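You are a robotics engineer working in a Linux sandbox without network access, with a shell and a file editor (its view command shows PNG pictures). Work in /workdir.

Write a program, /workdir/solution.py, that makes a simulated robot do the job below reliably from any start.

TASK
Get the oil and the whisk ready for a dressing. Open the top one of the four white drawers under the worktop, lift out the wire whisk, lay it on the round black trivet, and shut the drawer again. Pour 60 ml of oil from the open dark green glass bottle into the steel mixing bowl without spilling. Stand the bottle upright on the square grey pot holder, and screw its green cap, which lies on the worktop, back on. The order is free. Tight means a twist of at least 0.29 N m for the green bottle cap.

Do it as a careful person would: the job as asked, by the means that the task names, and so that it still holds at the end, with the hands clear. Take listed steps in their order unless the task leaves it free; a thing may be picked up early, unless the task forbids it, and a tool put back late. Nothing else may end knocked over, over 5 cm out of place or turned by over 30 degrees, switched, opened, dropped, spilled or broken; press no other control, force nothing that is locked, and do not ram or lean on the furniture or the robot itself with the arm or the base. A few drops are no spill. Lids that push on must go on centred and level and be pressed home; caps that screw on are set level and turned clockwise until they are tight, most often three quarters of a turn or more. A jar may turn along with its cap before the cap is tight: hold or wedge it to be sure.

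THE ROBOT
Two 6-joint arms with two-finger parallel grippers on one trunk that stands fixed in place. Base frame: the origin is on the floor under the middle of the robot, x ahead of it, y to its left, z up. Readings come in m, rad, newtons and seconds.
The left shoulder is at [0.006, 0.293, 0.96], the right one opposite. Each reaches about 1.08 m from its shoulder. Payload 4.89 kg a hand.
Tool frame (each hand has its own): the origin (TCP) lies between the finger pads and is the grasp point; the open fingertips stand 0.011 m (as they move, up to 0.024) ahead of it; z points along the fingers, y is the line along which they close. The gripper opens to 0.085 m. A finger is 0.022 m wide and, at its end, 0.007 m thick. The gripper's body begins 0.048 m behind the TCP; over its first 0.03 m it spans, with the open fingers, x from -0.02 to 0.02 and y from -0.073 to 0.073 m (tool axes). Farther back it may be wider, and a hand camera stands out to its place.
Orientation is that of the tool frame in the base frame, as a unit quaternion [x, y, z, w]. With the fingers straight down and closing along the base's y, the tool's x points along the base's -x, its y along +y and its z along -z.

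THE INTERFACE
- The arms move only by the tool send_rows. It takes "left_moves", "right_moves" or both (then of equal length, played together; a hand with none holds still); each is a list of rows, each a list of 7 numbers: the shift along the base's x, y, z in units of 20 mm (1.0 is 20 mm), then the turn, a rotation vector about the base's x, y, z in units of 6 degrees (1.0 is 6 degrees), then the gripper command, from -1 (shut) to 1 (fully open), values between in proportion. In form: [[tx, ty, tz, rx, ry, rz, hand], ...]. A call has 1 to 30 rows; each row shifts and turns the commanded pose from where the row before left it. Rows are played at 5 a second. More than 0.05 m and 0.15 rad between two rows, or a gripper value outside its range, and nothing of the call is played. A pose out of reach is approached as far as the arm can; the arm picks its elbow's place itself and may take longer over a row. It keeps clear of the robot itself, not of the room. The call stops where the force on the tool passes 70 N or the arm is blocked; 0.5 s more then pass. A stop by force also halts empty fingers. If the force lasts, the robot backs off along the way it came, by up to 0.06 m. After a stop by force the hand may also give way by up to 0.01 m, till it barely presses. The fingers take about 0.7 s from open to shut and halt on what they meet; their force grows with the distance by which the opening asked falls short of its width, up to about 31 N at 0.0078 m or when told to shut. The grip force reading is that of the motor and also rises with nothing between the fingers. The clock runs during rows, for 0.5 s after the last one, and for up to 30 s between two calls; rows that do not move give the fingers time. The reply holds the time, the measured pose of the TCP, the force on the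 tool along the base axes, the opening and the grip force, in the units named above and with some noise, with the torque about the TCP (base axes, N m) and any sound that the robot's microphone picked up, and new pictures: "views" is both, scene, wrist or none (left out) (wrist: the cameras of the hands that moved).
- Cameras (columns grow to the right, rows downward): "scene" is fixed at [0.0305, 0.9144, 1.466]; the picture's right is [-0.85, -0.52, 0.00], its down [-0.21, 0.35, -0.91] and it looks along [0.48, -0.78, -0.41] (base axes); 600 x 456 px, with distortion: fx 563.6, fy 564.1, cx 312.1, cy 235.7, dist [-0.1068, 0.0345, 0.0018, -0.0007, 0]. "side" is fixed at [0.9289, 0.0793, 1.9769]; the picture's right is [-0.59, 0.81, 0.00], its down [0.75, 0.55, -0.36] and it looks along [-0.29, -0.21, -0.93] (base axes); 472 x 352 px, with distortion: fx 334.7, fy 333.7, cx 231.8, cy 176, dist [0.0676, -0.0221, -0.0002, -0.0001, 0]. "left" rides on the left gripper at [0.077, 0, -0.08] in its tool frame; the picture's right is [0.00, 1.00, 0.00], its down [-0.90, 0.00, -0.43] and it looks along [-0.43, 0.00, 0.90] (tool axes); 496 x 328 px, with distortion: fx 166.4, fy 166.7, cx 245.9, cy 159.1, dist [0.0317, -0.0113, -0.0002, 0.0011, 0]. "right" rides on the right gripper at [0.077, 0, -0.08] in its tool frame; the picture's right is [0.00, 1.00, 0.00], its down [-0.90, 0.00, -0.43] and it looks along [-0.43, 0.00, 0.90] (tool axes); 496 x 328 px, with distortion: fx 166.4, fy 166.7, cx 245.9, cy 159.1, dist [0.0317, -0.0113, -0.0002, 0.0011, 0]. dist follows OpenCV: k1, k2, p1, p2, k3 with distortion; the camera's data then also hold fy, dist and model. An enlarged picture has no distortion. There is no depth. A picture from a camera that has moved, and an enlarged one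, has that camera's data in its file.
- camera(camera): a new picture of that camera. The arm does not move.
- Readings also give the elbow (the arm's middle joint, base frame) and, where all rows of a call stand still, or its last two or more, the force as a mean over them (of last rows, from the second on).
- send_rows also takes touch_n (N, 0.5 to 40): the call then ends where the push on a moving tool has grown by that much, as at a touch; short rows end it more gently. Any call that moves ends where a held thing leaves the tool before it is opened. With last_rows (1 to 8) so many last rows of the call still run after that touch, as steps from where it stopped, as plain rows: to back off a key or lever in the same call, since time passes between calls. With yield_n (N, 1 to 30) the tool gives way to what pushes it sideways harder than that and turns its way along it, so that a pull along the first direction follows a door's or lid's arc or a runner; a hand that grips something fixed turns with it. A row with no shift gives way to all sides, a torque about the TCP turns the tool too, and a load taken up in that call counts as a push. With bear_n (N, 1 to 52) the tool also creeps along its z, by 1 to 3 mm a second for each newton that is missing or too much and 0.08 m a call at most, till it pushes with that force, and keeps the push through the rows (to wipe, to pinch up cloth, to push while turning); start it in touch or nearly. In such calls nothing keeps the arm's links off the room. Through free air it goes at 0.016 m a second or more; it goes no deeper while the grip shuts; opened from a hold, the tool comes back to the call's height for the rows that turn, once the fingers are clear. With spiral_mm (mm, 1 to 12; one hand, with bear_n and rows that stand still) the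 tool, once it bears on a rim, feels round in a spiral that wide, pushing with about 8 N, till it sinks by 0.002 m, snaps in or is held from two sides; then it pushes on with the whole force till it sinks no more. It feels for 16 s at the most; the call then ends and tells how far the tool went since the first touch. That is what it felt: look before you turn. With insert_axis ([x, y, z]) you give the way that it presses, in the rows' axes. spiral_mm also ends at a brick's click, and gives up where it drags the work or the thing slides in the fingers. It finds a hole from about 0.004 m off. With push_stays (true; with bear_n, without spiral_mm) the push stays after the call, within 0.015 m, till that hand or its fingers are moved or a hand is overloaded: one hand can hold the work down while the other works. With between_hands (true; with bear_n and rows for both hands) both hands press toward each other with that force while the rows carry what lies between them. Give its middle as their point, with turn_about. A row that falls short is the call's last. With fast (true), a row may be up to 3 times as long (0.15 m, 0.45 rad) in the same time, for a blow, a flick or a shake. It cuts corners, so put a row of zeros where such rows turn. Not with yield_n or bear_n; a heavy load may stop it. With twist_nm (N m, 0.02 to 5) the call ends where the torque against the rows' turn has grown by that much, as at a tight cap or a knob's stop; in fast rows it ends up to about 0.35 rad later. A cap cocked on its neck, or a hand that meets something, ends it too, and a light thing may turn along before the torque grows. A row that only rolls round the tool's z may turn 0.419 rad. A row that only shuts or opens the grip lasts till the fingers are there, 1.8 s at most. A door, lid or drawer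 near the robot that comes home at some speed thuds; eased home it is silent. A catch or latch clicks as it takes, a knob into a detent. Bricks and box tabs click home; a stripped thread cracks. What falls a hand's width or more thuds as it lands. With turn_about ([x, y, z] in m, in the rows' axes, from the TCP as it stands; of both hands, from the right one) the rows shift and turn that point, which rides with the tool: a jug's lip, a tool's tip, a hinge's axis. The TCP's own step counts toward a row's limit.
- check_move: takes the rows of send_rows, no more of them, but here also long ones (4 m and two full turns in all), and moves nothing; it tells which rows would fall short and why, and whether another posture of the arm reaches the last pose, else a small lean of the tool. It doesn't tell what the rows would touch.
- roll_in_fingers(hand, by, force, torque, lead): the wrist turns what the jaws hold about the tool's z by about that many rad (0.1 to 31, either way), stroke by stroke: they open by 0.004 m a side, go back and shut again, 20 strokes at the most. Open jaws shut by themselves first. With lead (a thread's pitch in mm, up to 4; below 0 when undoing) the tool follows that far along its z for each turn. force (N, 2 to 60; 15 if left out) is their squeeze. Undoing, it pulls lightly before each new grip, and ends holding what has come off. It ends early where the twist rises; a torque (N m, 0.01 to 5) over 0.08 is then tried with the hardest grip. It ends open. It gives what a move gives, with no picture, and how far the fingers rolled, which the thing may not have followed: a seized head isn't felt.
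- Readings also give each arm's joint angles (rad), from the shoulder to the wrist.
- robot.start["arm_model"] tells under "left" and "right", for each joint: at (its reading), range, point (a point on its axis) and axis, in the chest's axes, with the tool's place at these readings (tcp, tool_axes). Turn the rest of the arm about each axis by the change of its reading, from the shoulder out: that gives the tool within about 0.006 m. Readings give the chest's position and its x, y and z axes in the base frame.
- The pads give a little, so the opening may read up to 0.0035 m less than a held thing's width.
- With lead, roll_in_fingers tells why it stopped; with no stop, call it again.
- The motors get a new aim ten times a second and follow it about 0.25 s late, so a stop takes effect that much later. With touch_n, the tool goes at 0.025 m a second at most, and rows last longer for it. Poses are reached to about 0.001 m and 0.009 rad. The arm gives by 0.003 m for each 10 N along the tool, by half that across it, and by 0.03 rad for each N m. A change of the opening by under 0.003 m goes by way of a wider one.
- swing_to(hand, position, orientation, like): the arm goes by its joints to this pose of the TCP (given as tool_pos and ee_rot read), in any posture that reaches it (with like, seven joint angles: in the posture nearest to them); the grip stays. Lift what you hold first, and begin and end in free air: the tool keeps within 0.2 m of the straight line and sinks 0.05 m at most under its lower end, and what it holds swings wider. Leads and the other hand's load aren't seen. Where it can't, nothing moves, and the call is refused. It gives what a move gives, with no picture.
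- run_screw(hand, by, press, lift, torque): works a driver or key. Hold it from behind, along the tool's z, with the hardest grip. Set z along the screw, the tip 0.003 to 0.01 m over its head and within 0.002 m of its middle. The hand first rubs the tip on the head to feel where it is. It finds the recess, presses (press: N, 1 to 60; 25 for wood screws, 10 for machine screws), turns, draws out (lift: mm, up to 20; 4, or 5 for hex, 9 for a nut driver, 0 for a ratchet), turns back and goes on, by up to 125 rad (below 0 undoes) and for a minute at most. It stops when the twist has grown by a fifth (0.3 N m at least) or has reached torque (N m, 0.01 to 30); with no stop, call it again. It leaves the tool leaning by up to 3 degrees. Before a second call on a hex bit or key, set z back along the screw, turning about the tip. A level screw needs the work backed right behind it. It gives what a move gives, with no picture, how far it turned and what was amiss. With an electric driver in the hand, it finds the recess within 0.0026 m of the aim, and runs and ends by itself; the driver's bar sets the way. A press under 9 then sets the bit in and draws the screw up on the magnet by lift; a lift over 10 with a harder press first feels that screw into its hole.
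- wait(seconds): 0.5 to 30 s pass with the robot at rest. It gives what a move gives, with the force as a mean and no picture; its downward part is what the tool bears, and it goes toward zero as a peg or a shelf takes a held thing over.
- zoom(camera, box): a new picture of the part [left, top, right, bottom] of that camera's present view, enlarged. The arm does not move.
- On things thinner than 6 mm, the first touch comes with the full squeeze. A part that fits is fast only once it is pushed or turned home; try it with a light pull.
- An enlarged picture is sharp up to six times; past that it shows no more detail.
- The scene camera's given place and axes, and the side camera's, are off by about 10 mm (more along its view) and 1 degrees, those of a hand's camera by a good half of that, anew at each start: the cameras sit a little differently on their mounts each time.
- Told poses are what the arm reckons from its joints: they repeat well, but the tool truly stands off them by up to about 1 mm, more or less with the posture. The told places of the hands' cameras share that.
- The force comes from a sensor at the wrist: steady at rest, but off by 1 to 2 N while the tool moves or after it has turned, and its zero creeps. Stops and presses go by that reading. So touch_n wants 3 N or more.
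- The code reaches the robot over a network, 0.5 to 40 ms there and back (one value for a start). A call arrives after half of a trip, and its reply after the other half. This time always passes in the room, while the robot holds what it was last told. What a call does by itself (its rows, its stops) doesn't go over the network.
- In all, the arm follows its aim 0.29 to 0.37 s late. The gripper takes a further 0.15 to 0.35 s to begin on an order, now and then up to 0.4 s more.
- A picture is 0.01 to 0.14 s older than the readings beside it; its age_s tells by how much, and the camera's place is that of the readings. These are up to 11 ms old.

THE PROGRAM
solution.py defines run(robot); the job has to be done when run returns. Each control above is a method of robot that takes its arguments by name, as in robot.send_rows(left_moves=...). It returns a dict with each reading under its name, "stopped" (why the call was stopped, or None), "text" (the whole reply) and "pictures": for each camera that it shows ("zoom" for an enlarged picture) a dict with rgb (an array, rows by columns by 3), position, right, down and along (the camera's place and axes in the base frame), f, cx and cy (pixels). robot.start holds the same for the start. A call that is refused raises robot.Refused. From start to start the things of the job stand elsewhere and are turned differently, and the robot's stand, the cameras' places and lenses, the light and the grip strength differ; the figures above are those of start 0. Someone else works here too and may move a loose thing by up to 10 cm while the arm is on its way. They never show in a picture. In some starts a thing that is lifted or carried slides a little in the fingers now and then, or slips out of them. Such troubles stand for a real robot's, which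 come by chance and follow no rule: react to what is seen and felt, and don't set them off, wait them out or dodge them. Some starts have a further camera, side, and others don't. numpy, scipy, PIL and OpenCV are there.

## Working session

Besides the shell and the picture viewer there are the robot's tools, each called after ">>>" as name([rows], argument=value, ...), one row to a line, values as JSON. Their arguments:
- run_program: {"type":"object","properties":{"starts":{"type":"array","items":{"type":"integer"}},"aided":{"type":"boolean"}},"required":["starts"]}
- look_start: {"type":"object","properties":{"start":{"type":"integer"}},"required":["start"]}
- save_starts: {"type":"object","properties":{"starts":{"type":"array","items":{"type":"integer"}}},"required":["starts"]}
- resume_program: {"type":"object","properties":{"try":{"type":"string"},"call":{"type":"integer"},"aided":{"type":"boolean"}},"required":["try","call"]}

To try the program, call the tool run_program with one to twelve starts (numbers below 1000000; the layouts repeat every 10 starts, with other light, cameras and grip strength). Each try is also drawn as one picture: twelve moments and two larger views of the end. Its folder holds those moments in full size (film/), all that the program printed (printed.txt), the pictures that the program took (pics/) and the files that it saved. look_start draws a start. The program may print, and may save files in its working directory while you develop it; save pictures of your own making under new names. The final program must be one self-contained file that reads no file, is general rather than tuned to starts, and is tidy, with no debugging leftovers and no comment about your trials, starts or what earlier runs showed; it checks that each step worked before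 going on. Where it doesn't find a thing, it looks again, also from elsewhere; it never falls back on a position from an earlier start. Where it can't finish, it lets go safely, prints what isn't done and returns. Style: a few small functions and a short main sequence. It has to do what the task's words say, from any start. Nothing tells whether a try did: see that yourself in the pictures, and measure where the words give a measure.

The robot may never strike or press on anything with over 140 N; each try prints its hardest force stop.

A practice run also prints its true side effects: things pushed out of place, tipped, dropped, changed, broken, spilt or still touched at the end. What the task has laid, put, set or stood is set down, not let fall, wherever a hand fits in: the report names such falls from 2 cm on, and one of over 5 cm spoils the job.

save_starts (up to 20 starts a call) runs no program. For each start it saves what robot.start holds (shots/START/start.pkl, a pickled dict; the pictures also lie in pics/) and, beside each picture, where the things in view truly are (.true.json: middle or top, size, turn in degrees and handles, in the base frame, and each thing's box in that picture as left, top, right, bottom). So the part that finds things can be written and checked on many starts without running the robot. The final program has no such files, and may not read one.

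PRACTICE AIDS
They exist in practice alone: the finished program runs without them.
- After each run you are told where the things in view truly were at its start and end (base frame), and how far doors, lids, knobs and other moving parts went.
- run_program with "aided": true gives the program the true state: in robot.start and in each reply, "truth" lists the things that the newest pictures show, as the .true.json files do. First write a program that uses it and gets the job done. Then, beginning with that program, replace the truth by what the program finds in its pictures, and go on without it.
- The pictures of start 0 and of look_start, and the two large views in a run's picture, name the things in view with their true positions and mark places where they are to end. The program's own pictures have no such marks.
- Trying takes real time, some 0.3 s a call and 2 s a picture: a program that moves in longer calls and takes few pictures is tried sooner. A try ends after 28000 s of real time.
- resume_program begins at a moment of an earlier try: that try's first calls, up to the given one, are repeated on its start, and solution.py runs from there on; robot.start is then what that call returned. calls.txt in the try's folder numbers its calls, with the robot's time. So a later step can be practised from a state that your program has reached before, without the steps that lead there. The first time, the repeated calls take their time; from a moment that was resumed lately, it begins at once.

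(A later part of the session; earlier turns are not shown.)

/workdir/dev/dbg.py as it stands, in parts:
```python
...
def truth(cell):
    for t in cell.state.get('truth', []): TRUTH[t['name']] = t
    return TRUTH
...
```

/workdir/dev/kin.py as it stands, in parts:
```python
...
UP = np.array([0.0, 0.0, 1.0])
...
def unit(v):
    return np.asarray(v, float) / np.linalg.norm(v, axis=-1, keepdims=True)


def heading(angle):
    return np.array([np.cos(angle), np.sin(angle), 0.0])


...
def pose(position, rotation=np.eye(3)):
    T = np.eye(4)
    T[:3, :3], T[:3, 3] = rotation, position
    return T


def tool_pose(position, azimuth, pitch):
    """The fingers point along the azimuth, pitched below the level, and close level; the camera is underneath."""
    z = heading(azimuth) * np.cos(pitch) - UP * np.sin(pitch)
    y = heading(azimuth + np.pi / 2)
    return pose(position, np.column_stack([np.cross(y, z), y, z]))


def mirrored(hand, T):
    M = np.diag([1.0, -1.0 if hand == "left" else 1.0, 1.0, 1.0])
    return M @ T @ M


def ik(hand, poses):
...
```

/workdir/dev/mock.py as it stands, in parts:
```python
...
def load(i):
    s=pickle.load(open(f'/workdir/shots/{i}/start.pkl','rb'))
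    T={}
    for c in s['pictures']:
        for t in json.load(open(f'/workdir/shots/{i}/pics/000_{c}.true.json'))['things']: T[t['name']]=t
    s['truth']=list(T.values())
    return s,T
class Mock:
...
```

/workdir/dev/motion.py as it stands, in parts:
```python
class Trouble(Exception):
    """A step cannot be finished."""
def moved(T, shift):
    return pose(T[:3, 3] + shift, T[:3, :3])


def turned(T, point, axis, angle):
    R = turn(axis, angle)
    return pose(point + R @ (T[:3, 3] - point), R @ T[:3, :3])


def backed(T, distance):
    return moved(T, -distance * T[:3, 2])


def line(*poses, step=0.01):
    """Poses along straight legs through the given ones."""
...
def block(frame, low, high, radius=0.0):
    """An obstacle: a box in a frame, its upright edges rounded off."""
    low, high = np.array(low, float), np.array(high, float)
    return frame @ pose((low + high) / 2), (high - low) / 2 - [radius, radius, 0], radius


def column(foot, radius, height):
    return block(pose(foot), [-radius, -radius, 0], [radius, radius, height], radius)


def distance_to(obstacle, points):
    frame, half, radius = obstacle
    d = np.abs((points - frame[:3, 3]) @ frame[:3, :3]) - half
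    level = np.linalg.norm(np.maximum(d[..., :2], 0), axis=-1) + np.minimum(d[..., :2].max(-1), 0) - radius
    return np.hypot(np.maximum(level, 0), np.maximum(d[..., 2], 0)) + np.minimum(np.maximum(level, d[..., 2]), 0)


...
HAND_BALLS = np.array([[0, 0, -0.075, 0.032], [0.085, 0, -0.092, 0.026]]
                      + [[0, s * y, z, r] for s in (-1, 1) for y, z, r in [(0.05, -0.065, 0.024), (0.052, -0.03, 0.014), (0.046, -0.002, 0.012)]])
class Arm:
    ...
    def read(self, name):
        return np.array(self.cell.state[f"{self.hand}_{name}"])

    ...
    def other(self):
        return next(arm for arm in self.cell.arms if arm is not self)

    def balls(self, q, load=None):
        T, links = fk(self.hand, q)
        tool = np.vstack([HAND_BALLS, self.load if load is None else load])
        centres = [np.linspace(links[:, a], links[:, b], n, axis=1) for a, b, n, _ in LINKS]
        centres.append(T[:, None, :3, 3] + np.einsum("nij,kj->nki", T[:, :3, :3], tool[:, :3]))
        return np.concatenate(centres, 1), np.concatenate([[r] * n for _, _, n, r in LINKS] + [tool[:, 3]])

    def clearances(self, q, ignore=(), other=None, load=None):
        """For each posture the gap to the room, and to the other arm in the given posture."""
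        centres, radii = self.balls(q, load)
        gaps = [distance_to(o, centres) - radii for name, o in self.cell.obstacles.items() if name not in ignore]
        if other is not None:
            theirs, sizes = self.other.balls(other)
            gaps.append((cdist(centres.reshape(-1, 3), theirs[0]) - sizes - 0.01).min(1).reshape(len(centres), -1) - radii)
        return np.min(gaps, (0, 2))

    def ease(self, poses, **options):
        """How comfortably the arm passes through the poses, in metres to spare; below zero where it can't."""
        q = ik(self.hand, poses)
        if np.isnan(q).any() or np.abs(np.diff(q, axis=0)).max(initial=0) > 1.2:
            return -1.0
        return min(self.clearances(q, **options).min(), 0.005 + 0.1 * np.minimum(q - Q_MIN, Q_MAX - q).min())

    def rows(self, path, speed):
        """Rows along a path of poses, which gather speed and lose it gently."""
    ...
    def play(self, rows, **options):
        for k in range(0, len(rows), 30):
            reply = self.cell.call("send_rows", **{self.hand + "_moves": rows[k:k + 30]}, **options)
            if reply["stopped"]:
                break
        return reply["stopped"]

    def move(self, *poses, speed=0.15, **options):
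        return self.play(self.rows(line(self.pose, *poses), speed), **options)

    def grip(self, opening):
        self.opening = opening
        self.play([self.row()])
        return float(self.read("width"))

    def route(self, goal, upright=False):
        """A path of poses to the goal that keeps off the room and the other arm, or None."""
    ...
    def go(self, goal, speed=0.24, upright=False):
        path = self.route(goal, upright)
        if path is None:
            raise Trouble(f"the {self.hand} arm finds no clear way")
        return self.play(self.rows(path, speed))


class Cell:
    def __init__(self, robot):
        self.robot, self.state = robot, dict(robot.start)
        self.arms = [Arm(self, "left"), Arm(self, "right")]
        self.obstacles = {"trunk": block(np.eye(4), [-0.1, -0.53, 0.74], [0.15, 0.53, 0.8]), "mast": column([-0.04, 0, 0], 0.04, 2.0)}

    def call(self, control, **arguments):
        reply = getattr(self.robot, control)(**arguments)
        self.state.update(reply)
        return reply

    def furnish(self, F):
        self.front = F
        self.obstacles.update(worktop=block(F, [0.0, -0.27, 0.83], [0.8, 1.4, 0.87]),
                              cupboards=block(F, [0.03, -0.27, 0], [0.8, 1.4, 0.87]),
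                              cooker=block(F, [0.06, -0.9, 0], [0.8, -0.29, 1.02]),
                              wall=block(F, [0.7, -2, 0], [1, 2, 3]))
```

View /workdir/tmp/a.png

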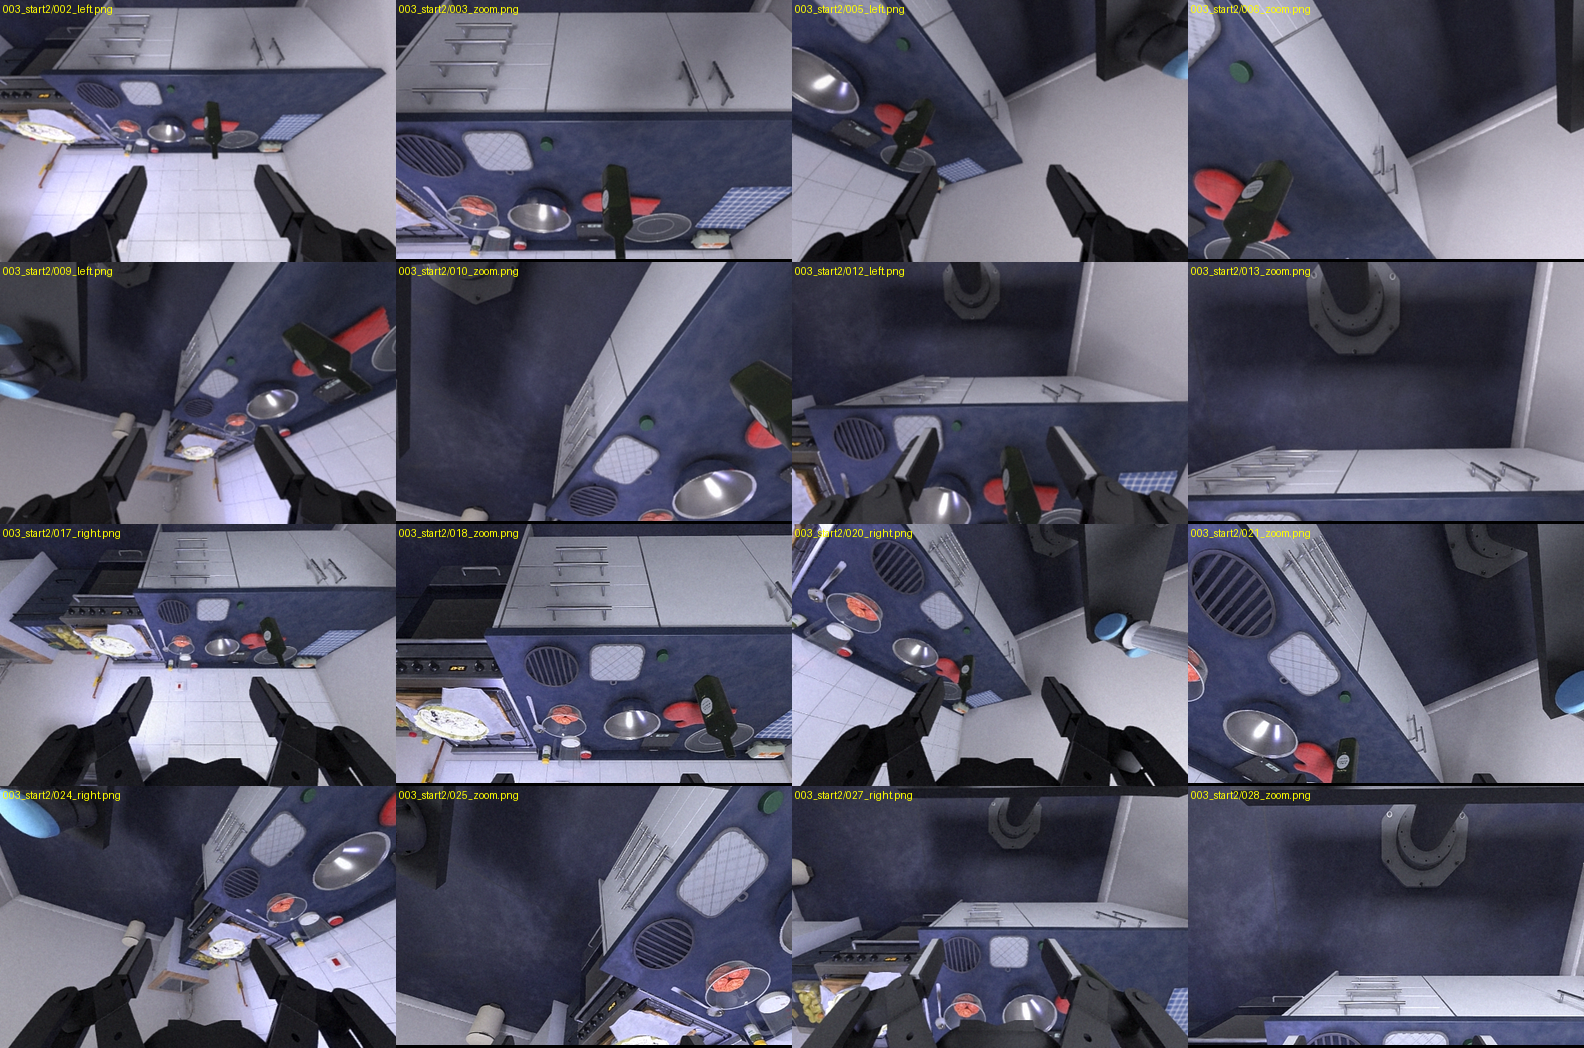

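```bash
cd /workdir/dev; cat > view.py <<'E'


class View:
    """A picture with its camera model; the mount is the camera's true pose in its given frame."""

    def __init__(self, picture, mount=np.eye(4)):
        self.rgb = np.asarray(picture["rgb"], np.float32)
        axes = Rotation.from_matrix(np.column_stack([picture[k] for k in ("right", "down", "along")])).as_matrix()
        self.given = pose(picture["position"], axes)
        self.frame = self.given @ mount
        self.eye = self.frame[:3, 3]
        self.focal = np.array([picture["f"], picture.get("fy", picture["f"])])
        self.middle = np.array([picture["cx"], picture["cy"]])
        self.dist = np.array(picture.get("dist", np.zeros(5)), float)

    def pixels(self, points):
        local = (np.asarray(points) - self.eye) @ self.frame[:3, :3]
        x, y = np.moveaxis(local[..., :2] / np.maximum(local[..., 2:], 1e-3), -1, 0)
        k1, k2, p1, p2, k3 = self.dist
        r2 = np.minimum(x * x + y * y, 3.5)
        gain = 1 + r2 * (k1 + r2 * (k2 + r2 * k3)) + np.clip(2 * (p1 * y + p2 * x), -0.1, 0.1)
        return np.stack([x * gain + p2 * r2, y * gain + p1 * r2], -1) * self.focal + self.middle

    def rays(self, pixels):
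        flat = ((np.asarray(pixels, float) - self.middle) / self.focal).reshape(-1, 1, 2)
        flat = cv2.undistortPoints(flat, np.eye(3), self.dist)[:, 0]
        return unit(np.column_stack([flat, np.ones(len(flat))])) @ self.frame[:3, :3].T

    def on_level(self, pixels, height):
        rays = self.rays(pixels)
        return self.eye + rays * (height - self.eye[2]) / rays[:, 2:]

    def sample(self, points, image=None):
        """The picture's values at points in the room; NaN outside it."""
        at = self.pixels(points)
        image = self.rgb if image is None else image
        planes = [ndimage.map_coordinates(p, [at[..., 1], at[..., 0]], order=1, cval=np.nan) for p in np.moveaxis(np.atleast_3d(image), 2, 0)]
        return np.stack(planes, -1) if image.ndim == 3 else planes[0]


def grid(origin, first, second, step):
    """Points on a plane: each of the two directions comes as (vector, from, to)."""
    a, b = (np.arange(low, high + 1e-9, step)[:, None] * np.asarray(vector, float) for vector, low, high in (first, second))
    return np.asarray(origin) + a[:, None] + b[None]
E
cat > lib.py <<'E'
import os,pickle,glob,sys,json
from PIL import Image
for _f in open('/workdir/dev/parts.txt').read().split():
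    exec(compile(open(f'/workdir/dev/{_f}.py').read(),_f+'.py','exec'))
from mock import load
np.set_printoptions(precision=4,suppress=True,linewidth=170)
def true_front(T):
    d = T['top worktop drawer']; a = -unit(d['axis']); h = np.array(d['handles'][0]) + a * d['now']
    return pose(h * [1, 1, 0], np.column_stack([a, np.cross(UP, a), UP]))
def calls(run): return [pickle.load(open(f,'rb')) for f in sorted(glob.glob(f'/workdir/runs/{run}*/call*.pkl'))]
def call(run,n): return pickle.load(open(glob.glob(f'/workdir/runs/{run}*/call{n:03d}.pkl')[0],'rb'))
def pic(c): return list(c['pictures'].values())[0]
def save(ims,cols=None,name='a',gamma=1,scale=1):
    ims=[np.nan_to_num(np.atleast_3d(i))*np.ones(3) for i in ims]; cols=cols or len(ims)
    h=max(i.shape[0] for i in ims); w=max(i.shape[1] for i in ims)
    M=np.zeros((h*((len(ims)+cols-1)//cols),w*cols,3))
    for k,i in enumerate(ims): M[k//cols*h:k//cols*h+i.shape[0],k%cols*w:k%cols*w+i.shape[1]]=i
    M=(np.clip(M/255,0,1)**gamma*255).astype('uint8')
    if scale!=1: M=cv2.resize(M,None,fx=scale,fy=scale,interpolation=cv2.INTER_AREA if scale<1 else cv2.INTER_CUBIC)
    Image.fromarray(M).save(f'/workdir/tmp/{name}.png')
def ruled(im,n):
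    im=np.nan_to_num(im).copy(); im[::n,::3]=[255,255,0]; im[::3,::n]=[255,255,0]; return im
E
echo kin motion view > parts.txt
cat > t.py <<'E'
from lib import *
s,T=load(2);F=true_front(T)
v=View(s['pictures']['side'])
a=ruled(v.sample(grid([0,0,0.7975],([1,0,0],-0.2,0.3),([0,1,0],-0.7,0.7),0.002)),50)
s6,T6=load(6);F6=true_front(T6)
b=ruled(View(s6['pictures']['side']).sample(grid(F6[:3,3]+0.87*UP,(F6[:3,0],-0.1,0.8),(F6[:3,1],-0.4,1.0),0.002)),50)
v=View(pic(call('003',16)))
c=ruled(v.sample(grid(F[:3,3]+0.03*F[:3,0],(-UP,-0.9,-0.3),(F[:3,1],-0.4,1.0),0.002)),50)
d=ruled(View(s['pictures']['side']).sample(grid(F[:3,3]+0.87*UP,(F[:3,0],-0.1,0.8),(F[:3,1],0,1.4),0.002)),50)
save([a,c,b,d],2,gamma=0.7)
E
python3 t.py
```

```text
(no output)
```

View /workdir/tmp/a.png

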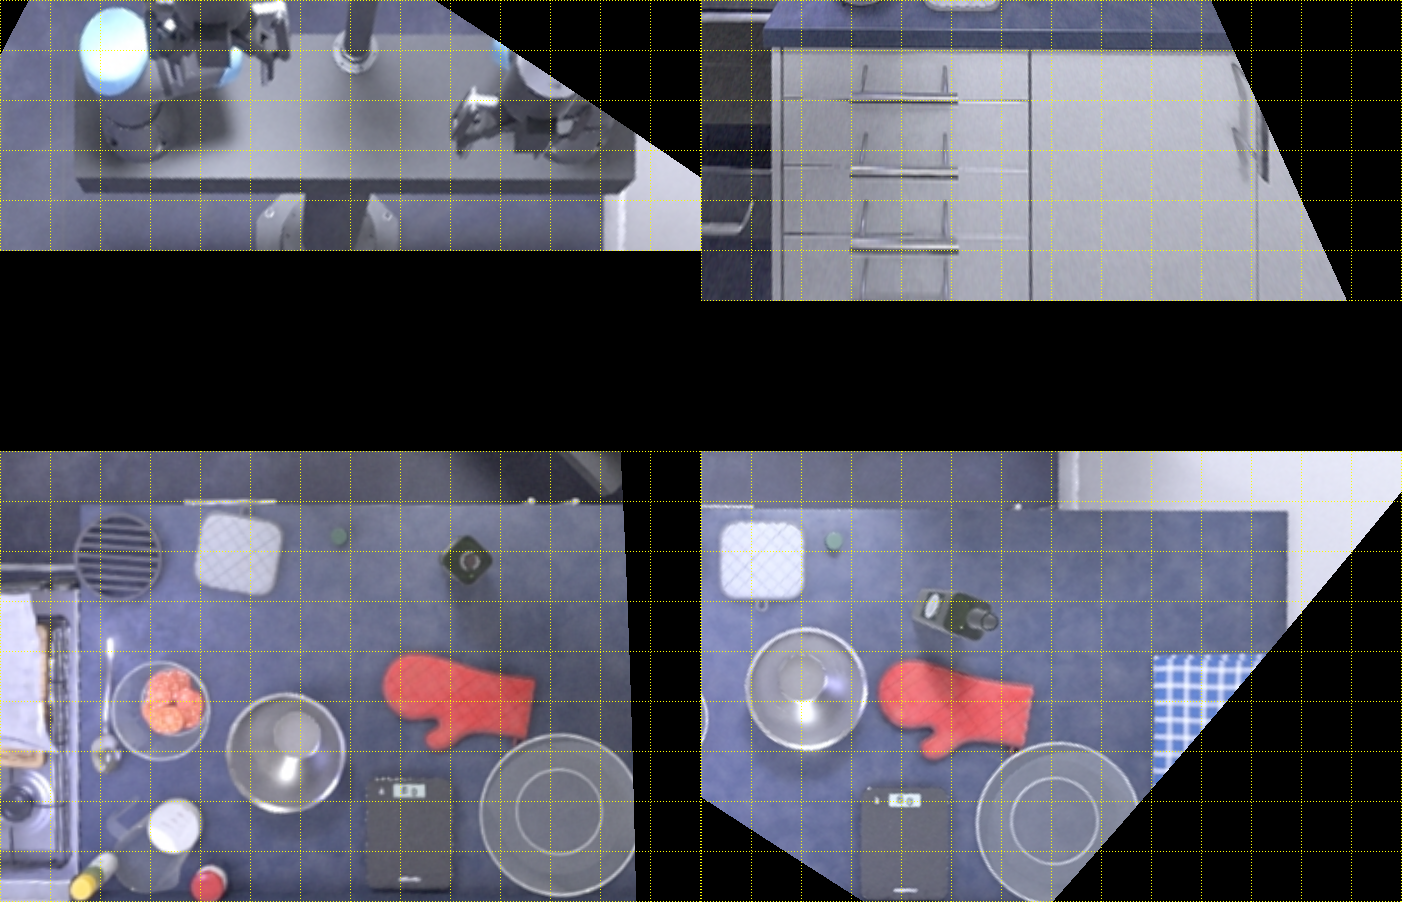

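```bash
cd /workdir/dev; python3 - <<'E'
s=open('motion.py').read()
s=s.replace('block(np.eye(4), [-0.1, -0.53, 0.74], [0.15, 0.53, 0.8]), "mast": column([-0.04, 0, 0], 0.04, 2.0)','block(np.eye(4), [-0.14, -0.56, 0.72], [0.16, 0.56, 0.8]), "mast": column([-0.1, 0, 0], 0.04, 2.0)')
s=s[:s.index('        self.obstacles.update(worktop')]+'''        self.obstacles.update(worktop=block(F, [0.012, -0.27, 0.83], [0.8, 1.2, 0.87]),
                              cupboards=block(F, [0.03, -0.27, 0], [0.8, 1.2, 0.86]),
                              cooker=block(F, [0.1, -0.9, 0], [0.8, -0.28, 1.0]),
                              wall=block(F, [0.8, -2, 0], [1, 2, 3]),
                              side_wall=block(F, [-2, 1.17, 0], [1, 1.4, 3]))
'''
open('motion.py','w').write(s)
E
cat > drawer0.py <<'E'

import itertools
def handle_pose(F, out, pitch, skew, side):
    at = F[:3, 3] - out * F[:3, 0] + 0.762 * UP
    G = tool_pose(at, np.arctan2(F[1, 0], F[0, 0]), pitch)
    G = turned(G, at, G[:3, 0], skew)
    return turned(G, at, G[:3, 2], side * np.pi / 2)

def drawer_plans(cell, out):
    F=cell.front; res=[]
    for arm,p0,p1,skew,side in itertools.product(cell.arms,np.radians([20,30,40]),np.radians([0,15,30]),np.radians([-45,-30,-15,0,15,30,45]),[-1,1]):
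        A,B=handle_pose(F,0,p0,skew,side),handle_pose(F,out,p0+p1,skew,side)
        e=arm.ease(line(backed(A,0.05),A,B,backed(B,0.04),step=0.04),ignore=['cupboards'])
        res.append((min(e,0.01)-0.003*abs(skew)-0.003*p1,arm,p0,p0+p1,skew,side))
    return sorted(res,key=lambda r:-r[0])
E
cat > t.py <<'E'
from lib import *
from mock import Mock
exec(open('drawer0.py').read())
HAND_BALLS[2:,1]*=0.7
for i in range(10):
    m=Mock(globals(),i);cell=Cell(m);F=true_front(m.T);cell.furnish(F)
    cs=np.array([[(F@[-o+.02,u,0.78,1])[:3] for u in (-.25,.25)] for o in np.arange(0,.5,.01)])
    print(i,'max out',(distance_to(cell.obstacles['trunk'],cs).min(1)>0.01).sum()*.01)
    for out in [0.25,0.35]:
        r=drawer_plans(cell,out)
        print('  ',out,[(h,round(float(x[0]),3),np.degrees(x[2:5]).round().tolist(),x[5]) for h in ['left','right'] for x in [[x for x in r if x[1].hand==h][0]]])
E
python3 t.py
```

```text
0 max out 0.46
   0.25 [('left', 0.01, [30.0, 30.0, 0.0], -1), ('right', 0.01, [30.0, 30.0, 0.0], -1)]
   0.35 [('left', 0.009, [40.0, 55.0, 0.0], -1), ('right', 0.01, [30.0, 30.0, 0.0], -1)]
1 max out 0.5
   0.25 [('left', 0.01, [30.0, 30.0, 0.0], 1), ('right', 0.01, [20.0, 20.0, 0.0], -1)]
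   0.35 [('left', 0.01, [30.0, 30.0, 0.0], 1), ('right', 0.01, [20.0, 20.0, 0.0], -1)]
2 max out 0.5
   0.25 [('left', 0.01, [40.0, 40.0, 0.0], -1), ('right', 0.008, [40.0, 55.0, 15.0], -1)]
   0.35 [('left', 0.01, [40.0, 40.0, 0.0], -1), ('right', 0.007, [30.0, 60.0, 30.0], -1)]
3 max out 0.5
   0.25 [('left', 0.01, [30.0, 30.0, 0.0], 1), ('right', 0.01, [20.0, 20.0, 0.0], -1)]
   0.35 [('left', 0.01, [30.0, 30.0, 0.0], 1), ('right', 0.009, [20.0, 20.0, -15.0], 1)]
4 max out 0.5
   0.25 [('left', 0.01, [30.0, 30.0, 0.0], 1), ('right', 0.01, [20.0, 20.0, 0.0], -1)]
   0.35 [('left', 0.01, [30.0, 30.0, 0.0], 1), ('right', 0.01, [40.0, 40.0, 0.0], -1)]
5 max out 0.5
   0.25 [('left', 0.01, [30.0, 30.0, 0.0], 1), ('right', 0.01, [20.0, 20.0, 0.0], -1)]
   0.35 [('left', 0.01, [30.0, 30.0, 0.0], 1), ('right', 0.009, [40.0, 40.0, -15.0], -1)]
6 max out 0.5
   0.25 [('left', 0.01, [30.0, 30.0, 0.0], 1), ('right', 0.01, [20.0, 20.0, 0.0], -1)]
   0.35 [('left', 0.01, [30.0, 30.0, 0.0], 1), ('right', 0.009, [20.0, 20.0, -15.0], 1)]
7 max out 0.5
   0.25 [('left', 0.01, [30.0, 30.0, 0.0], 1), ('right', 0.01, [20.0, 20.0, 0.0], -1)]
   0.35 [('left', 0.01, [30.0, 30.0, 0.0], 1), ('right', 0.01, [20.0, 20.0, 0.0], -1)]
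8 max out 0.36
   0.25 [('left', 0.009, [40.0, 55.0, 0.0], -1), ('right', 0.01, [30.0, 30.0, 0.0], -1)]
   0.35 [('left', 0.008, [30.0, 30.0, 45.0], -1), ('right', 0.01, [30.0, 30.0, 0.0], -1)]
9 max out 0.45
   0.25 [('left', 0.01, [30.0, 30.0, 0.0], 1), ('right', 0.01, [20.0, 20.0, 0.0], -1)]
   0.35 [('left', 0.01, [30.0, 30.0, 0.0], 1), ('right', 0.009, [30.0, 45.0, 0.0], -1)]
```

```bash
cd /workdir/dev; python3 - <<'E'
s=open('motion.py').read()
s=s.replace('''

class Cell:''','''
    def go_to_one_of(self, goals, costs=0.0):
        """Go to the nearest of the poses that is clear of everything."""
        q = ik(self.hand, goals)
        costs = costs + np.linalg.norm((q - self.joints) * [1, 1, 0.7, 0.5, 0.5, 0.4], axis=1)
        order = np.argsort(costs)[:np.isfinite(costs).sum()]
        if len(order):
            order = order[self.clearances(q[order], other=self.other.joints) > 0.025]
        for k in order[:6]:
            path = self.route(goals[k])
            if path is not None:
                return self.play(self.rows(path, 0.24))
        raise Trouble(f"the {self.hand} arm has no clear place to go")

    def face(self, target, distances, elevations, azimuths=range(-180, 180, 20), rolls=(0, -45, 45, -90, 90)):
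        """Bring the target into the part of the picture that the fingers leave free; the first values are the best."""
        goals, costs = [], []
        for (i, distance), (j, elevation), azimuth, roll in product(enumerate(distances), enumerate(elevations), azimuths, rolls):
            T = tool_pose([0, 0, 0], np.radians(azimuth), np.radians(elevation - 40))
            sight = heading(np.radians(azimuth)) * np.cos(np.radians(elevation)) - UP * np.sin(np.radians(elevation))
            goals.append(turned(moved(T, target - distance * sight - T[:3, :3] @ CAMERA), target, sight, np.radians(roll)))
            costs.append(0.6 * (i + j))
        self.go_to_one_of(np.array(goals), np.array(costs))

    def park(self):
        self.go(mirrored(self.hand, tool_pose([0.36, -0.42, 1.36], 0, np.pi / 2)))


class Cell:''')
s=s.replace('LINKS = ','CAMERA = np.array([0.077, 0.0, -0.08])\nLINKS = ')
s=s.replace('''        tool = np.vstack([HAND_BALLS, self.load if load is None else load])
''','''        tool = np.vstack([HAND_BALLS, self.load if load is None else load])
        tool[:len(HAND_BALLS), 1] *= 0.4 + 0.6 * (self.opening if opening is None else opening) / 0.085
''').replace('def balls(self, q, load=None)','def balls(self, q, load=None, opening=None)').replace('other=None, load=None):','other=None, **shape):').replace('self.balls(q, load)','self.balls(q, **shape)')
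open('motion.py','w').write(s)
E
sed -i '1i from itertools import product\n' kin.py
cat > e2.py <<'E'
def run(robot):
    cell=Cell(robot); T=truth(cell); F=true_front(T); cell.furnish(F)
    cell.obstacles['bottle']=column(np.array(T['olive oil bottle']['centre'])-0.146*UP,0.045,0.295)
    cell.obstacles['bowl']=column(np.array(T['steel mixing bowl']['centre'])-0.052*UP,0.11,0.105)
    L,R=cell.arms
    az=np.arctan2(F[1,0],F[0,0]); a=F[:3,0]; h=F[:3,3]+0.762*UP
    P=np.array(T['pot holder']['centre'])
    for arm in (L,R):
        arm.go(mirrored(arm.hand,tool_pose([0.42,-0.3,1.38],0.3,np.radians(50)))); cell.call('camera',camera=arm.hand)
        cell.call('zoom',camera=arm.hand,box=[130,140,370,298])
    for arm in (L,R):
        for roll,d,e in ((-80,[0.35,0.45,0.55],[65,55,45]),(80,[0.4,0.5,0.6],[35,45,55])):
            arm.face(P,d,e,rolls=[roll]); cell.call('camera',camera=arm.hand); cell.call('wait',seconds=0.5); cell.call('camera',camera=arm.hand)
        arm.park()
    for arm in (L,R): arm.opening=0.045
    out=0.32
    e,arm,p0,p1,skew,side=drawer_plans(cell,out)[0]
    print(e,arm.hand,p0,p1,skew,side)
    arm.other.opening=0.085
    A,B=handle_pose(F,0,p0,skew,side),handle_pose(F,out,p1,skew,side)
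    arm.go(backed(A,0.1)); cell.call('camera',camera=arm.hand)
    arm.move(A,speed=0.08); cell.call('camera',camera=arm.hand)
    arm.grip(0)
    arm.move(moved(A,-0.03*a),speed=0.05)
    arm.move(B,speed=0.12)
    cell.call('camera',camera='scene');print(truth(cell)['top worktop drawer'])
    arm.grip(0.045); arm.move(backed(arm.pose,0.04))
    cell.obstacles['drawer']=block(F,[-out-0.008,-0.25,0.69],[0.1,0.25,0.825])
    arm.opening=0.085
    arm.face(h-0.13*a-0.05*UP,[0.33,0.4],[75,65,55],azimuths=np.degrees(az)+np.arange(-90,91,30)); cell.call('camera',camera=arm.hand)
    for k,v in truth(cell).items(): print(v)
    cell.call('zoom',camera=arm.hand,box=[100,0,400,198]);cell.call('camera',camera='side')
E
cat kin.py motion.py dbg.py drawer0.py e2.py > ../solution.py; for i in 0 1 2 9; do python3 mock.py $i 2>&1| grep -v "^{" | tail -4; done
```

```text
#35 42.2 send r 11 [ 0.6357 -0.0361  1.0396] [0.0, 0.0, 0.0] [0.0, 0.0, 0.0] 0.0852  
#36 camera right []
#37 zoom right [100   0 400 198]
#38 camera side []
#35 41.8 send l 11 [ 0.7726 -0.1008  1.0396] [0.0, 0.0, 0.0] [0.0, 0.0, 0.0] 0.0851  
#36 camera left []
#37 zoom left [100   0 400 198]
#38 camera side []
    ~~~~~~~~~~~~~~~~~^^^^^^^^^^^^^^^^^^^^^^^^^^^^^^^^^^
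  File "/workdir/solution.py", line 272, in go_to_one_of
    raise Trouble(f"the {self.hand} arm has no clear place to go")
<run_path>.Trouble: the left arm has no clear place to go
#35 42.8 send l 11 [0.6317 0.1112 1.0396] [0.0, 0.0, 0.0] [0.0, 0.0, 0.0] 0.0852  
#36 camera left []
#37 zoom left [100   0 400 198]
#38 camera side []
```

```bash
cd /workdir/dev; sed -i 's/\[0.33,0.4\],\[75,65,55\]/[0.33,0.4,0.5],[75,65,55]/; s/^    arm.opening=0.085$/    arm.opening=0.085\n    if abs(az)<0.1: arm.park(); arm=R/' e2.py; cat kin.py motion.py dbg.py drawer0.py e2.py > ../solution.py; for i in 2; do python3 mock.py $i 2>&1| grep -v "^{" | tail -4; done
```

```text
#37 51.6 send r 14 [ 0.542  -0.2227  1.0479] [0.0, 0.0, 0.0] [0.0, 0.0, 0.0] 0.0851  
#38 camera right []
#39 zoom right [100   0 400 198]
#40 camera side []
```

>>> run_program(starts=[0,1,2,9], aided=true)

```text
start 0: the program ran to its end; ended at 52 s after 38 calls; force stops 0; side effects: none; picture: runs/004_start0/film.png
truly, at the start (base frame, m): top worktop drawer middle [0.828, -0.329, 0.746], slid to 0.0 (shut 0.0, open 0.475); trivet middle [0.66, -0.381, 0.879], turned -46.0 degrees; olive oil bottle middle [0.932, 0.04, 1.016], turned 148.0 degrees; steel mixing bowl middle [1.065, -0.307, 0.922], turned -49.0 degrees; pot holder middle [0.814, -0.15, 0.876], turned -142.0 degrees
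truly, at the end (base frame, m): top worktop drawer middle [0.602, -0.102, 0.746], slid to 0.3204 (shut 0.0, open 0.475); whisk middle [0.674, -0.041, 0.756], turned -177.0 degrees; trivet middle [0.66, -0.381, 0.879], turned -46.0 degrees; olive oil bottle middle [0.932, 0.04, 1.016], turned 148.0 degrees; steel mixing bowl middle [1.065, -0.307, 0.922], turned -49.0 degrees; pot holder middle [0.814, -0.15, 0.876], turned -142.0 degrees; green bottle cap middle [0.891, -0.028, 0.881], turned -135.0 degrees
truly, parts that move: top worktop drawer slides from 0 (shut) to 475 (open) mm: 0 at the start, 0 to 320.4 on the way, 320.4 at the end; oven temperature dial turns from 0 (shut) to 280 (open) degrees: 0 at the start, 0 to 0 on the way, 0 at the end; oven timer dial turns from 0 (shut) to 300 (open) degrees: 0 at the start, 0 to 0 on the way, 0 at the end; second worktop drawer slides from 0 (shut) to 475 (open) mm: 0 at the start, 0 to 0 on the way, 0 at the end; third worktop drawer slides from 0 (shut) to 475 (open) mm: 0 at the start, 0 to 0 on the way, 0 at the end
0852 
#19 camera right []
#20 26.4 send r 16 [0.8668, -0.4709, 1.1151] [-1.1, -0.7, -2.1] [0.32, -0.31, 0.06] 0.0852 
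#21 camera right []
#22 27.4 wait r 0 [0.867, -0.471, 1.1147] [-1.1, -0.6, -2.2] [0.3, -0.32, 0.05] 0.0852 
#23 camera right []
#24 31.0 send r 14 [0.3599, -0.4198, 1.3599] [-0.1, 0.1, 0.1] [0.0, -0.02, -0.02] 0.0852 
0.01 right 0.5235987755982988 0.5235987755982988 0.0 -1
#25 36.0 send r 20 [0.5928, -0.0947, 0.8121] [1.0, 2.1, 1.9] [0.05, 0.24, -0.45] 0.0452 
#26 camera right []
#27 38.2 send r 8 [0.6547, -0.155, 0.7618] [0.3, 1.9, 1.7] [0.02, 0.16, -0.39] 0.0452 
#28 camera right []
#29 40.3 send r 1 [0.6545, -0.1547, 0.7616] [0.6, 0.7, 1.8] [0.1, 0.28, -0.9] 0.0112 
#30 41.9 send r 5 [0.6341, -0.1342, 0.7614] [6.1, 1.2, 2.6] [0.17, 0.15, -0.28] 0.0112 
#31 45.3 send r 14 [0.4277, 0.0719, 0.7615] [10.3, 4.6, 1.5] [0.06, 0.25, -0.71] 0.0112 
#32 camera scene []
{'name': 'top worktop drawer', 'centre': [0.602, -0.102, 0.746], 'handles': [[0.428, 0.072, 0.762]], 'moves': 'slides', 'axis': [-0.71, 0.71, 0.0], 'now': 0.3204, 'shut_open': [0.0, 0.475]}
#33 47.5 send r 1 [0.4277, 0.0719, 0.7615] [1.4, 1.7, 1.5] [0.02, 0.22, -0.46] 0.0452 
#34 48.8 send r 3 [0.4015, 0.0957, 0.782] [1.1, 1.7, 1.6] [0.04, 0.17, -0.43] 0.0452 
#35 51.6 send r 11 [0.6355, -0.0358, 1.0399] [-0.8, 1.5, 0.8] [-0.08, 0.1, -0.19] 0.0852 
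#36 camera right []
{'name': 'top worktop drawer', 'centre': [0.602, -0.102, 0.746], 'handles': [[0.427, 0.072, 0.762]], 'moves': 'slides', 'axis': [-0.71, 0.71, 0.0], 'now': 0.3204, 'shut_open': [0.0, 0.475]}
{'name': 'trivet', 'centre': [0.66, -0.381, 0.879], 'size': [0.18, 0.18, 0.018], 'yaw': -46.0, 'tilt': 0, 'foot_top_z': [0.87, 0.888]}
{'name': 'olive oil bottle', 'centre': [0.932, 0.04, 1.016], 'size': [0.07, 0.07, 0.292], 'yaw': 148.0, 'tilt': 0, 'foot_top_z': [0.87, 1.162]}
{'name': 'steel mixing bowl', 'centre': [1.065, -0.307, 0.922], 'size': [0.22, 0.217, 0.105], 'yaw': -49.0, 'tilt': 0, 'foot_top_z': [0.87, 0.975]}
{'name': 'pot holder', 'centre': [0.814, -0.15, 0.876], 'size': [0.162, 0.171, 0.012], 'yaw': -142.0, 'tilt': 0, 'foot_top_z': [0.87, 0.882]}
{'name': 'whisk', 'centre': [0.674, -0.041, 0.756], 'size': [0.289, 0.056, 0.053], 'yaw': -177.0, 'tilt': 0, 'foot_top_z': [0.729, 0.782], 'handles': [[0.754, -0.035, 0.743]]}
{'name': 'green bottle cap', 'centre': [0.891, -0.028, 0.881], 'size': [0.033, 0.033, 0.022], 'yaw': -135.0, 'tilt': 0, 'foot_top_z': [0.87, 0.892]}
#37 zoom right [100   0 400 198]
#38 camera side []

start 1: the program ran to its end; ended at 51 s after 38 calls; force stops 0; side effects: none; picture: runs/004_start1/film.png
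truly, at the start (base frame, m): top worktop drawer middle [0.965, 0.192, 0.746], slid to 0.0 (shut 0.0, open 0.475); trivet middle [0.96, 0.023, 0.879], turned 140.0 degrees; olive oil bottle middle [0.68, 0.435, 1.016], turned 96.0 degrees; steel mixing bowl middle [0.901, 0.386, 0.922], turned 136.0 degrees; pot holder middle [0.777, 0.15, 0.876], turned -44.0 degrees
truly, at the end (base frame, m): top worktop drawer middle [0.739, -0.034, 0.746], slid to 0.3199 (shut 0.0, open 0.475); whisk middle [0.75, -0.057, 0.756], turned -8.0 degrees; trivet middle [0.96, 0.023, 0.879], turned 140.0 degrees; olive oil bottle middle [0.68, 0.435, 1.016], turned 96.0 degrees; steel mixing bowl middle [0.901, 0.386, 0.922], turned 136.0 degrees; pot holder middle [0.777, 0.15, 0.876], turned -44.0 degrees; green bottle cap middle [0.665, 0.255, 0.881], turned -45.0 degrees; oven temperature dial middle [1.151, -0.073, 0.808], turned to 0.0 degrees (shut 0.0, open 280.0)
truly, parts that move: top worktop drawer slides from 0 (shut) to 475 (open) mm: 0 at the start, 0 to 319.9 on the way, 319.9 at the end; oven temperature dial turns from 0 (shut) to 280 (open) degrees: 0 at the start, 0 to 0 on the way, 0 at the end; oven timer dial turns from 0 (shut) to 300 (open) degrees: 0 at the start, 0 to 0 on the way, 0 at the end; second worktop drawer slides from 0 (shut) to 475 (open) mm: 0 at the start, 0 to 0 on the way, 0 at the end; third worktop drawer slides from 0 (shut) to 475 (open) mm: 0 at the start, 0 to 0 on the way, 0 at the end
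 -0.13] 0.0851 
#23 camera right []
#24 30.4 send r 18 [0.3599, -0.4198, 1.3599] [0.0, -0.1, 0.2] [0.02, -0.01, 0.0] 0.0851 
0.01 left 0.5235987755982988 0.5235987755982988 0.0 1
#25 35.6 send l 21 [0.7298, -0.0433, 0.812] [0.8, -1.8, 2.0] [0.03, 0.21, 0.24] 0.0451 
#26 camera left []
#27 37.9 send l 8 [0.7913, 0.0187, 0.7621] [0.4, -2.5, 1.3] [0.13, 0.11, 0.28] 0.0451 
#28 camera left []
#29 39.3 send l 1 [0.7902, 0.0179, 0.7607] [-2.4, -3.1, 1.6] [-0.1, 0.14, 0.38] 0.0111 
#30 40.7 send l 4 [0.7719, -0.0004, 0.7608] [4.1, 1.6, -0.9] [0.14, 0.37, 0.31] 0.0111 
#31 44.1 send l 14 [0.5638, -0.2082, 0.761] [0.5, 4.2, -3.8] [0.13, 0.38, 0.54] 0.0111 
#32 camera scene []
{'name': 'top worktop drawer', 'centre': [0.739, -0.034, 0.746], 'handles': [[0.565, -0.209, 0.762]], 'moves': 'slides', 'axis': [-0.71, -0.71, 0.0], 'now': 0.3199, 'shut_open': [0.0, 0.475]}
#33 46.8 send l 1 [0.5638, -0.2082, 0.761] [1.3, -1.4, 1.3] [0.05, 0.21, 0.25] 0.0448 
#34 48.0 send l 3 [0.5396, -0.2344, 0.7843] [1.1, -2.0, 1.6] [0.08, 0.19, 0.27] 0.0448 
#35 50.9 send l 11 [0.7726, -0.1008, 1.0403] [0.5, -1.9, 5.2] [-0.16, 0.51, 0.25] 0.0847 
#36 camera left []
{'name': 'top worktop drawer', 'centre': [0.739, -0.034, 0.746], 'handles': [[0.565, -0.209, 0.762]], 'moves': 'slides', 'axis': [-0.71, -0.71, 0.0], 'now': 0.3199, 'shut_open': [0.0, 0.475]}
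{'name': 'trivet', 'centre': [0.96, 0.023, 0.879], 'size': [0.18, 0.18, 0.018], 'yaw': 140.0, 'tilt': 0, 'foot_top_z': [0.87, 0.888]}
{'name': 'olive oil bottle', 'centre': [0.68, 0.435, 1.016], 'size': [0.07, 0.07, 0.292], 'yaw': 96.0, 'tilt': 0, 'foot_top_z': [0.87, 1.162]}
{'name': 'steel mixing bowl', 'centre': [0.901, 0.386, 0.922], 'size': [0.22, 0.217, 0.105], 'yaw': 136.0, 'tilt': 0, 'foot_top_z': [0.87, 0.975]}
{'name': 'pot holder', 'centre': [0.777, 0.15, 0.876], 'size': [0.162, 0.171, 0.012], 'yaw': -44.0, 'tilt': 0, 'foot_top_z': [0.87, 0.882]}
{'name': 'whisk', 'centre': [0.75, -0.057, 0.756], 'size': [0.289, 0.056, 0.053], 'yaw': -8.0, 'tilt': 0, 'foot_top_z': [0.729, 0.782], 'handles': [[0.671, -0.048, 0.743]]}
{'name': 'green bottle cap', 'centre': [0.665, 0.255, 0.881], 'size': [0.033, 0.033, 0.022], 'yaw': -45.0, 'tilt': 0, 'foot_top_z': [0.87, 0.892]}
{'name': 'oven temperature dial', 'centre': [1.151, -0.073, 0.808], 'handles': [[1.143, -0.08, 0.808]], 'moves': 'turns', 'axis': [0.71, 0.71, 0.0], 'pivot': [1.158, -0.066, 0.808], 'now': 0.0, 'shut_open': [0.0, 280.0]}
#37 zoom left [100   0 400 198]
#38 camera side []

start 2: the program crashed; ended at 48 s after 34 calls; force stops 0; side effects: none; picture: runs/004_start2/film.png
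truly, at the start (base frame, m): top worktop drawer middle [0.918, -0.247, 0.746], slid to 0.0 (shut 0.0, open 0.475); trivet middle [0.799, -0.339, 0.879], turned 3.0 degrees; olive oil bottle middle [0.881, 0.206, 1.016], turned 70.0 degrees; steel mixing bowl middle [1.02, -0.05, 0.922], turned -90.0 degrees; pot holder middle [0.8, -0.13, 0.876], turned -90.0 degrees
truly, at the end (base frame, m): top worktop drawer middle [0.702, -0.247, 0.746], slid to 0.2166 (shut 0.0, open 0.475); whisk middle [0.841, -0.269, 0.756], turned -178.0 degrees; trivet middle [0.799, -0.339, 0.879], turned 3.0 degrees; olive oil bottle middle [0.881, 0.206, 1.016], turned 70.0 degrees; steel mixing bowl middle [1.02, -0.05, 0.922], turned -90.0 degrees; pot holder middle [0.8, -0.13, 0.876], turned -90.0 degrees; green bottle cap middle [0.75, 0.01, 0.881], turned -90.0 degrees
truly, parts that move: top worktop drawer slides from 0 (shut) to 475 (open) mm: 0 at the start, 0 to 216.6 on the way, 216.6 at the end; second worktop drawer slides from 0 (shut) to 475 (open) mm: 0 at the start, 0 to 0 on the way, 0 at the end; oven temperature dial turns from 0 (shut) to 280 (open) degrees: 0 at the start, 0 to 0 on the way, 0 at the end; oven timer dial turns from 0 (shut) to 300 (open) degrees: 0 at the start, 0 to 0 on the way, 0 at the end; third worktop drawer slides from 0 (shut) to 475 (open) mm: 0 at the start, 0 to 0 on the way, 0 at the end
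[-0.1, 0.4, 0.1] [-0.05, -0.02, 0.0] 0.0851 
#16 22.0 send r 12 [0.6452, -0.0704, 1.1904] [5.6, -2.8, 3.3] [0.01, 0.52, 0.67] 0.0851 
#17 camera right []
#18 23.0 wait r 0 [0.6451, -0.0706, 1.1907] [6.3, -3.1, 3.7] [0.01, 0.59, 0.74] 0.0851 
#19 camera right []
#20 26.5 send r 14 [0.96, -0.4131, 1.1149] [-1.2, 1.0, 1.4] [-0.18, 0.0, -0.27] 0.0851 
#21 camera right []
#22 27.6 wait r 0 [0.9602, -0.4134, 1.1146] [-0.8, 0.5, 1.4] [-0.15, 0.03, -0.18] 0.0851 
#23 camera right []
#24 31.5 send r 16 [0.3592, -0.4196, 1.3599] [0.5, 0.0, 0.1] [0.02, 0.08, -0.02] 0.0851 
0.009214601836602552 left 0.5235987755982988 0.5235987755982988 -0.2617993877991494 1
#25 37.4 send l 25 [0.5881, -0.273, 0.8105] [0.7, 1.1, -0.1] [0.07, 0.1, -0.07] 0.0453 
#26 camera left []
#27 39.6 send l 8 [0.6719, -0.2464, 0.763] [0.2, 0.6, 0.4] [0.08, 0.13, -0.02] 0.0453 
#28 camera left []
#29 41.1 send l 1 [0.6712, -0.2465, 0.7617] [-2.4, 2.5, 0.3] [0.03, 0.26, 0.33] 0.0113 
#30 42.5 send l 4 [0.6446, -0.2463, 0.762] [4.6, 3.6, -0.1] [0.0, 0.15, -0.16] 0.0113 
#31 45.2 send l 14 [0.4545, -0.2463, 0.7617] [4.4, 5.7, 0.0] [-0.07, 0.22, 0.04] 0.0113  left hand out of reach, approached as far as the arm can: row 10 (row 10: the arm would meet the other arm; short by 0.023 m and 0.0 rad)
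#32 camera scene []
{'name': 'top worktop drawer', 'centre': [0.702, -0.247, 0.746], 'handles': [[0.455, -0.247, 0.762]], 'moves': 'slides', 'axis': [-1.0, 0.0, 0.0], 'now': 0.2166, 'shut_open': [0.0, 0.475]}
#33 46.9 send l 1 [0.4545, -0.2462, 0.7618] [1.1, 1.2, -0.3] [0.09, 0.11, -0.06] 0.0449 
#34 47.7 send l 3 [0.4534, -0.2471, 0.7626] [0.9, 1.3, 0.0] [0.07, 0.12, -0.1] 0.0449  left hand out of reach, approached as far as the arm can: row 1 (row 1: the arm would meet the other arm; short by 0.011 m and 0.0 rad)
Traceback (most recent call last):
  File "solution.py", line 376, in run
    if abs(az)<0.1: arm.park(); arm=R
                    ~~~~~~~~^^
  File "solution.py", line 285, in park
    self.go(mirrored(self.hand, tool_pose([0.36, -0.42, 1.36], 0, np.pi / 2)))
    ~~~~~~~^^^^^^^^^^^^^^^^^^^^^^^^^^^^^^^^^^^^^^^^^^^^^^^^^^^^^^^^^^^^^^^^^^^
  File "solution.py", line 258, in go
    raise Trouble(f"the {self.hand} arm finds no clear way")
<run_path>.Trouble: the left arm finds no clear way

start 9: the program ran to its end; ended at 52 s after 38 calls; force stops 0; side effects: none; picture: runs/004_start9/film.png
truly, at the start (base frame, m): top worktop drawer middle [0.824, 0.404, 0.746], slid to 0.0 (shut 0.0, open 0.475); trivet middle [0.853, 0.168, 0.879], turned 60.0 degrees; olive oil bottle middle [0.478, 0.695, 1.016], turned -110.0 degrees; steel mixing bowl middle [0.868, 0.702, 0.922], turned -141.0 degrees; pot holder middle [0.641, 0.409, 0.876], turned -43.0 degrees
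truly, at the end (base frame, m): top worktop drawer middle [0.597, 0.177, 0.746], slid to 0.321 (shut 0.0, open 0.475); whisk middle [0.617, 0.253, 0.756], turned 156.0 degrees; trivet middle [0.853, 0.168, 0.879], turned 60.0 degrees; olive oil bottle middle [0.478, 0.695, 1.016], turned -110.0 degrees; steel mixing bowl middle [0.868, 0.702, 0.922], turned -141.0 degrees; pot holder middle [0.641, 0.409, 0.876], turned -43.0 degrees; green bottle cap middle [0.523, 0.467, 0.881], turned -45.0 degrees; oven temperature dial middle [1.009, 0.14, 0.808], turned to 0.0 degrees (shut 0.0, open 280.0)
truly, parts that move: top worktop drawer slides from 0 (shut) to 475 (open) mm: 0 at the start, 0 to 321 on the way, 321 at the end; oven temperature dial turns from 0 (shut) to 280 (open) degrees: 0 at the start, 0 to 0 on the way, 0 at the end; oven timer dial turns from 0 (shut) to 300 (open) degrees: 0 at the start, 0 to 0 on the way, 0 at the end; second worktop drawer slides from 0 (shut) to 475 (open) mm: 0 at the start, 0 to 0 on the way, 0 at the end; third worktop drawer slides from 0 (shut) to 475 (open) mm: 0 at the start, 0 to 0 on the way, 0 at the end
 0.25] 0.0852 
#23 camera right []
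#24 32.4 send r 20 [0.3594, -0.42, 1.3599] [0.1, -0.2, 0.2] [0.02, 0.04, -0.02] 0.0852 
0.01 left 0.5235987755982988 0.5235987755982988 0.0 1
#25 37.0 send l 18 [0.5883, 0.1688, 0.8121] [3.6, 6.8, 0.4] [-0.48, 0.32, -0.29] 0.0452 
#26 camera left []
#27 39.2 send l 8 [0.6507, 0.2297, 0.7617] [3.7, 6.2, 1.1] [-0.53, 0.38, -0.24] 0.0452 
#28 camera left []
#29 40.7 send l 1 [0.6507, 0.2297, 0.7617] [4.1, 6.2, 1.5] [-0.43, 0.25, -0.44] 0.0112 
#30 42.4 send l 5 [0.6308, 0.2099, 0.7617] [9.6, 7.6, 0.9] [-0.55, 0.57, 0.31] 0.0112 
#31 45.8 send l 14 [0.4237, 0.003, 0.7614] [11.7, 4.5, 1.3] [-0.44, 0.47, -0.02] 0.0112 
#32 camera scene []
{'name': 'top worktop drawer', 'centre': [0.597, 0.177, 0.746], 'handles': [[0.423, 0.003, 0.762]], 'moves': 'slides', 'axis': [-0.71, -0.71, 0.0], 'now': 0.3208, 'shut_open': [0.0, 0.475]}
#33 48.1 send l 1 [0.4235, 0.0028, 0.7614] [3.3, 6.9, 1.4] [-0.57, 0.38, -0.32] 0.0448 
#34 49.4 send l 3 [0.3979, -0.022, 0.7818] [3.6, 7.0, 0.6] [-0.51, 0.35, -0.33] 0.0448 
#35 52.3 send l 11 [0.6326, 0.1111, 1.0395] [-0.4, 1.5, -0.5] [-0.17, -0.09, -0.11] 0.0848 
#36 camera left []
{'name': 'top worktop drawer', 'centre': [0.597, 0.177, 0.746], 'handles': [[0.423, 0.003, 0.762]], 'moves': 'slides', 'axis': [-0.71, -0.71, 0.0], 'now': 0.321, 'shut_open': [0.0, 0.475]}
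{'name': 'trivet', 'centre': [0.853, 0.168, 0.879], 'size': [0.18, 0.18, 0.018], 'yaw': 60.0, 'tilt': 0, 'foot_top_z': [0.87, 0.888]}
{'name': 'olive oil bottle', 'centre': [0.478, 0.695, 1.016], 'size': [0.07, 0.07, 0.292], 'yaw': -110.0, 'tilt': 0, 'foot_top_z': [0.87, 1.162]}
{'name': 'steel mixing bowl', 'centre': [0.868, 0.702, 0.922], 'size': [0.22, 0.217, 0.105], 'yaw': -141.0, 'tilt': 0, 'foot_top_z': [0.87, 0.975]}
{'name': 'pot holder', 'centre': [0.641, 0.409, 0.876], 'size': [0.162, 0.171, 0.012], 'yaw': -43.0, 'tilt': 0, 'foot_top_z': [0.87, 0.882]}
{'name': 'whisk', 'centre': [0.617, 0.253, 0.756], 'size': [0.289, 0.056, 0.053], 'yaw': 156.0, 'tilt': 0, 'foot_top_z': [0.729, 0.782], 'handles': [[0.691, 0.222, 0.743]]}
{'name': 'green bottle cap', 'centre': [0.523, 0.467, 0.881], 'size': [0.033, 0.033, 0.022], 'yaw': -45.0, 'tilt': 0, 'foot_top_z': [0.87, 0.892]}
{'name': 'oven temperature dial', 'centre': [1.009, 0.14, 0.808], 'handles': [[1.002, 0.133, 0.808]], 'moves': 'turns', 'axis': [0.71, 0.71, 0.0], 'pivot': [1.016, 0.147, 0.808], 'now': 0.0, 'shut_open': [0.0, 280.0]}
#37 zoom left [100   0 400 198]
#38 camera side []
```

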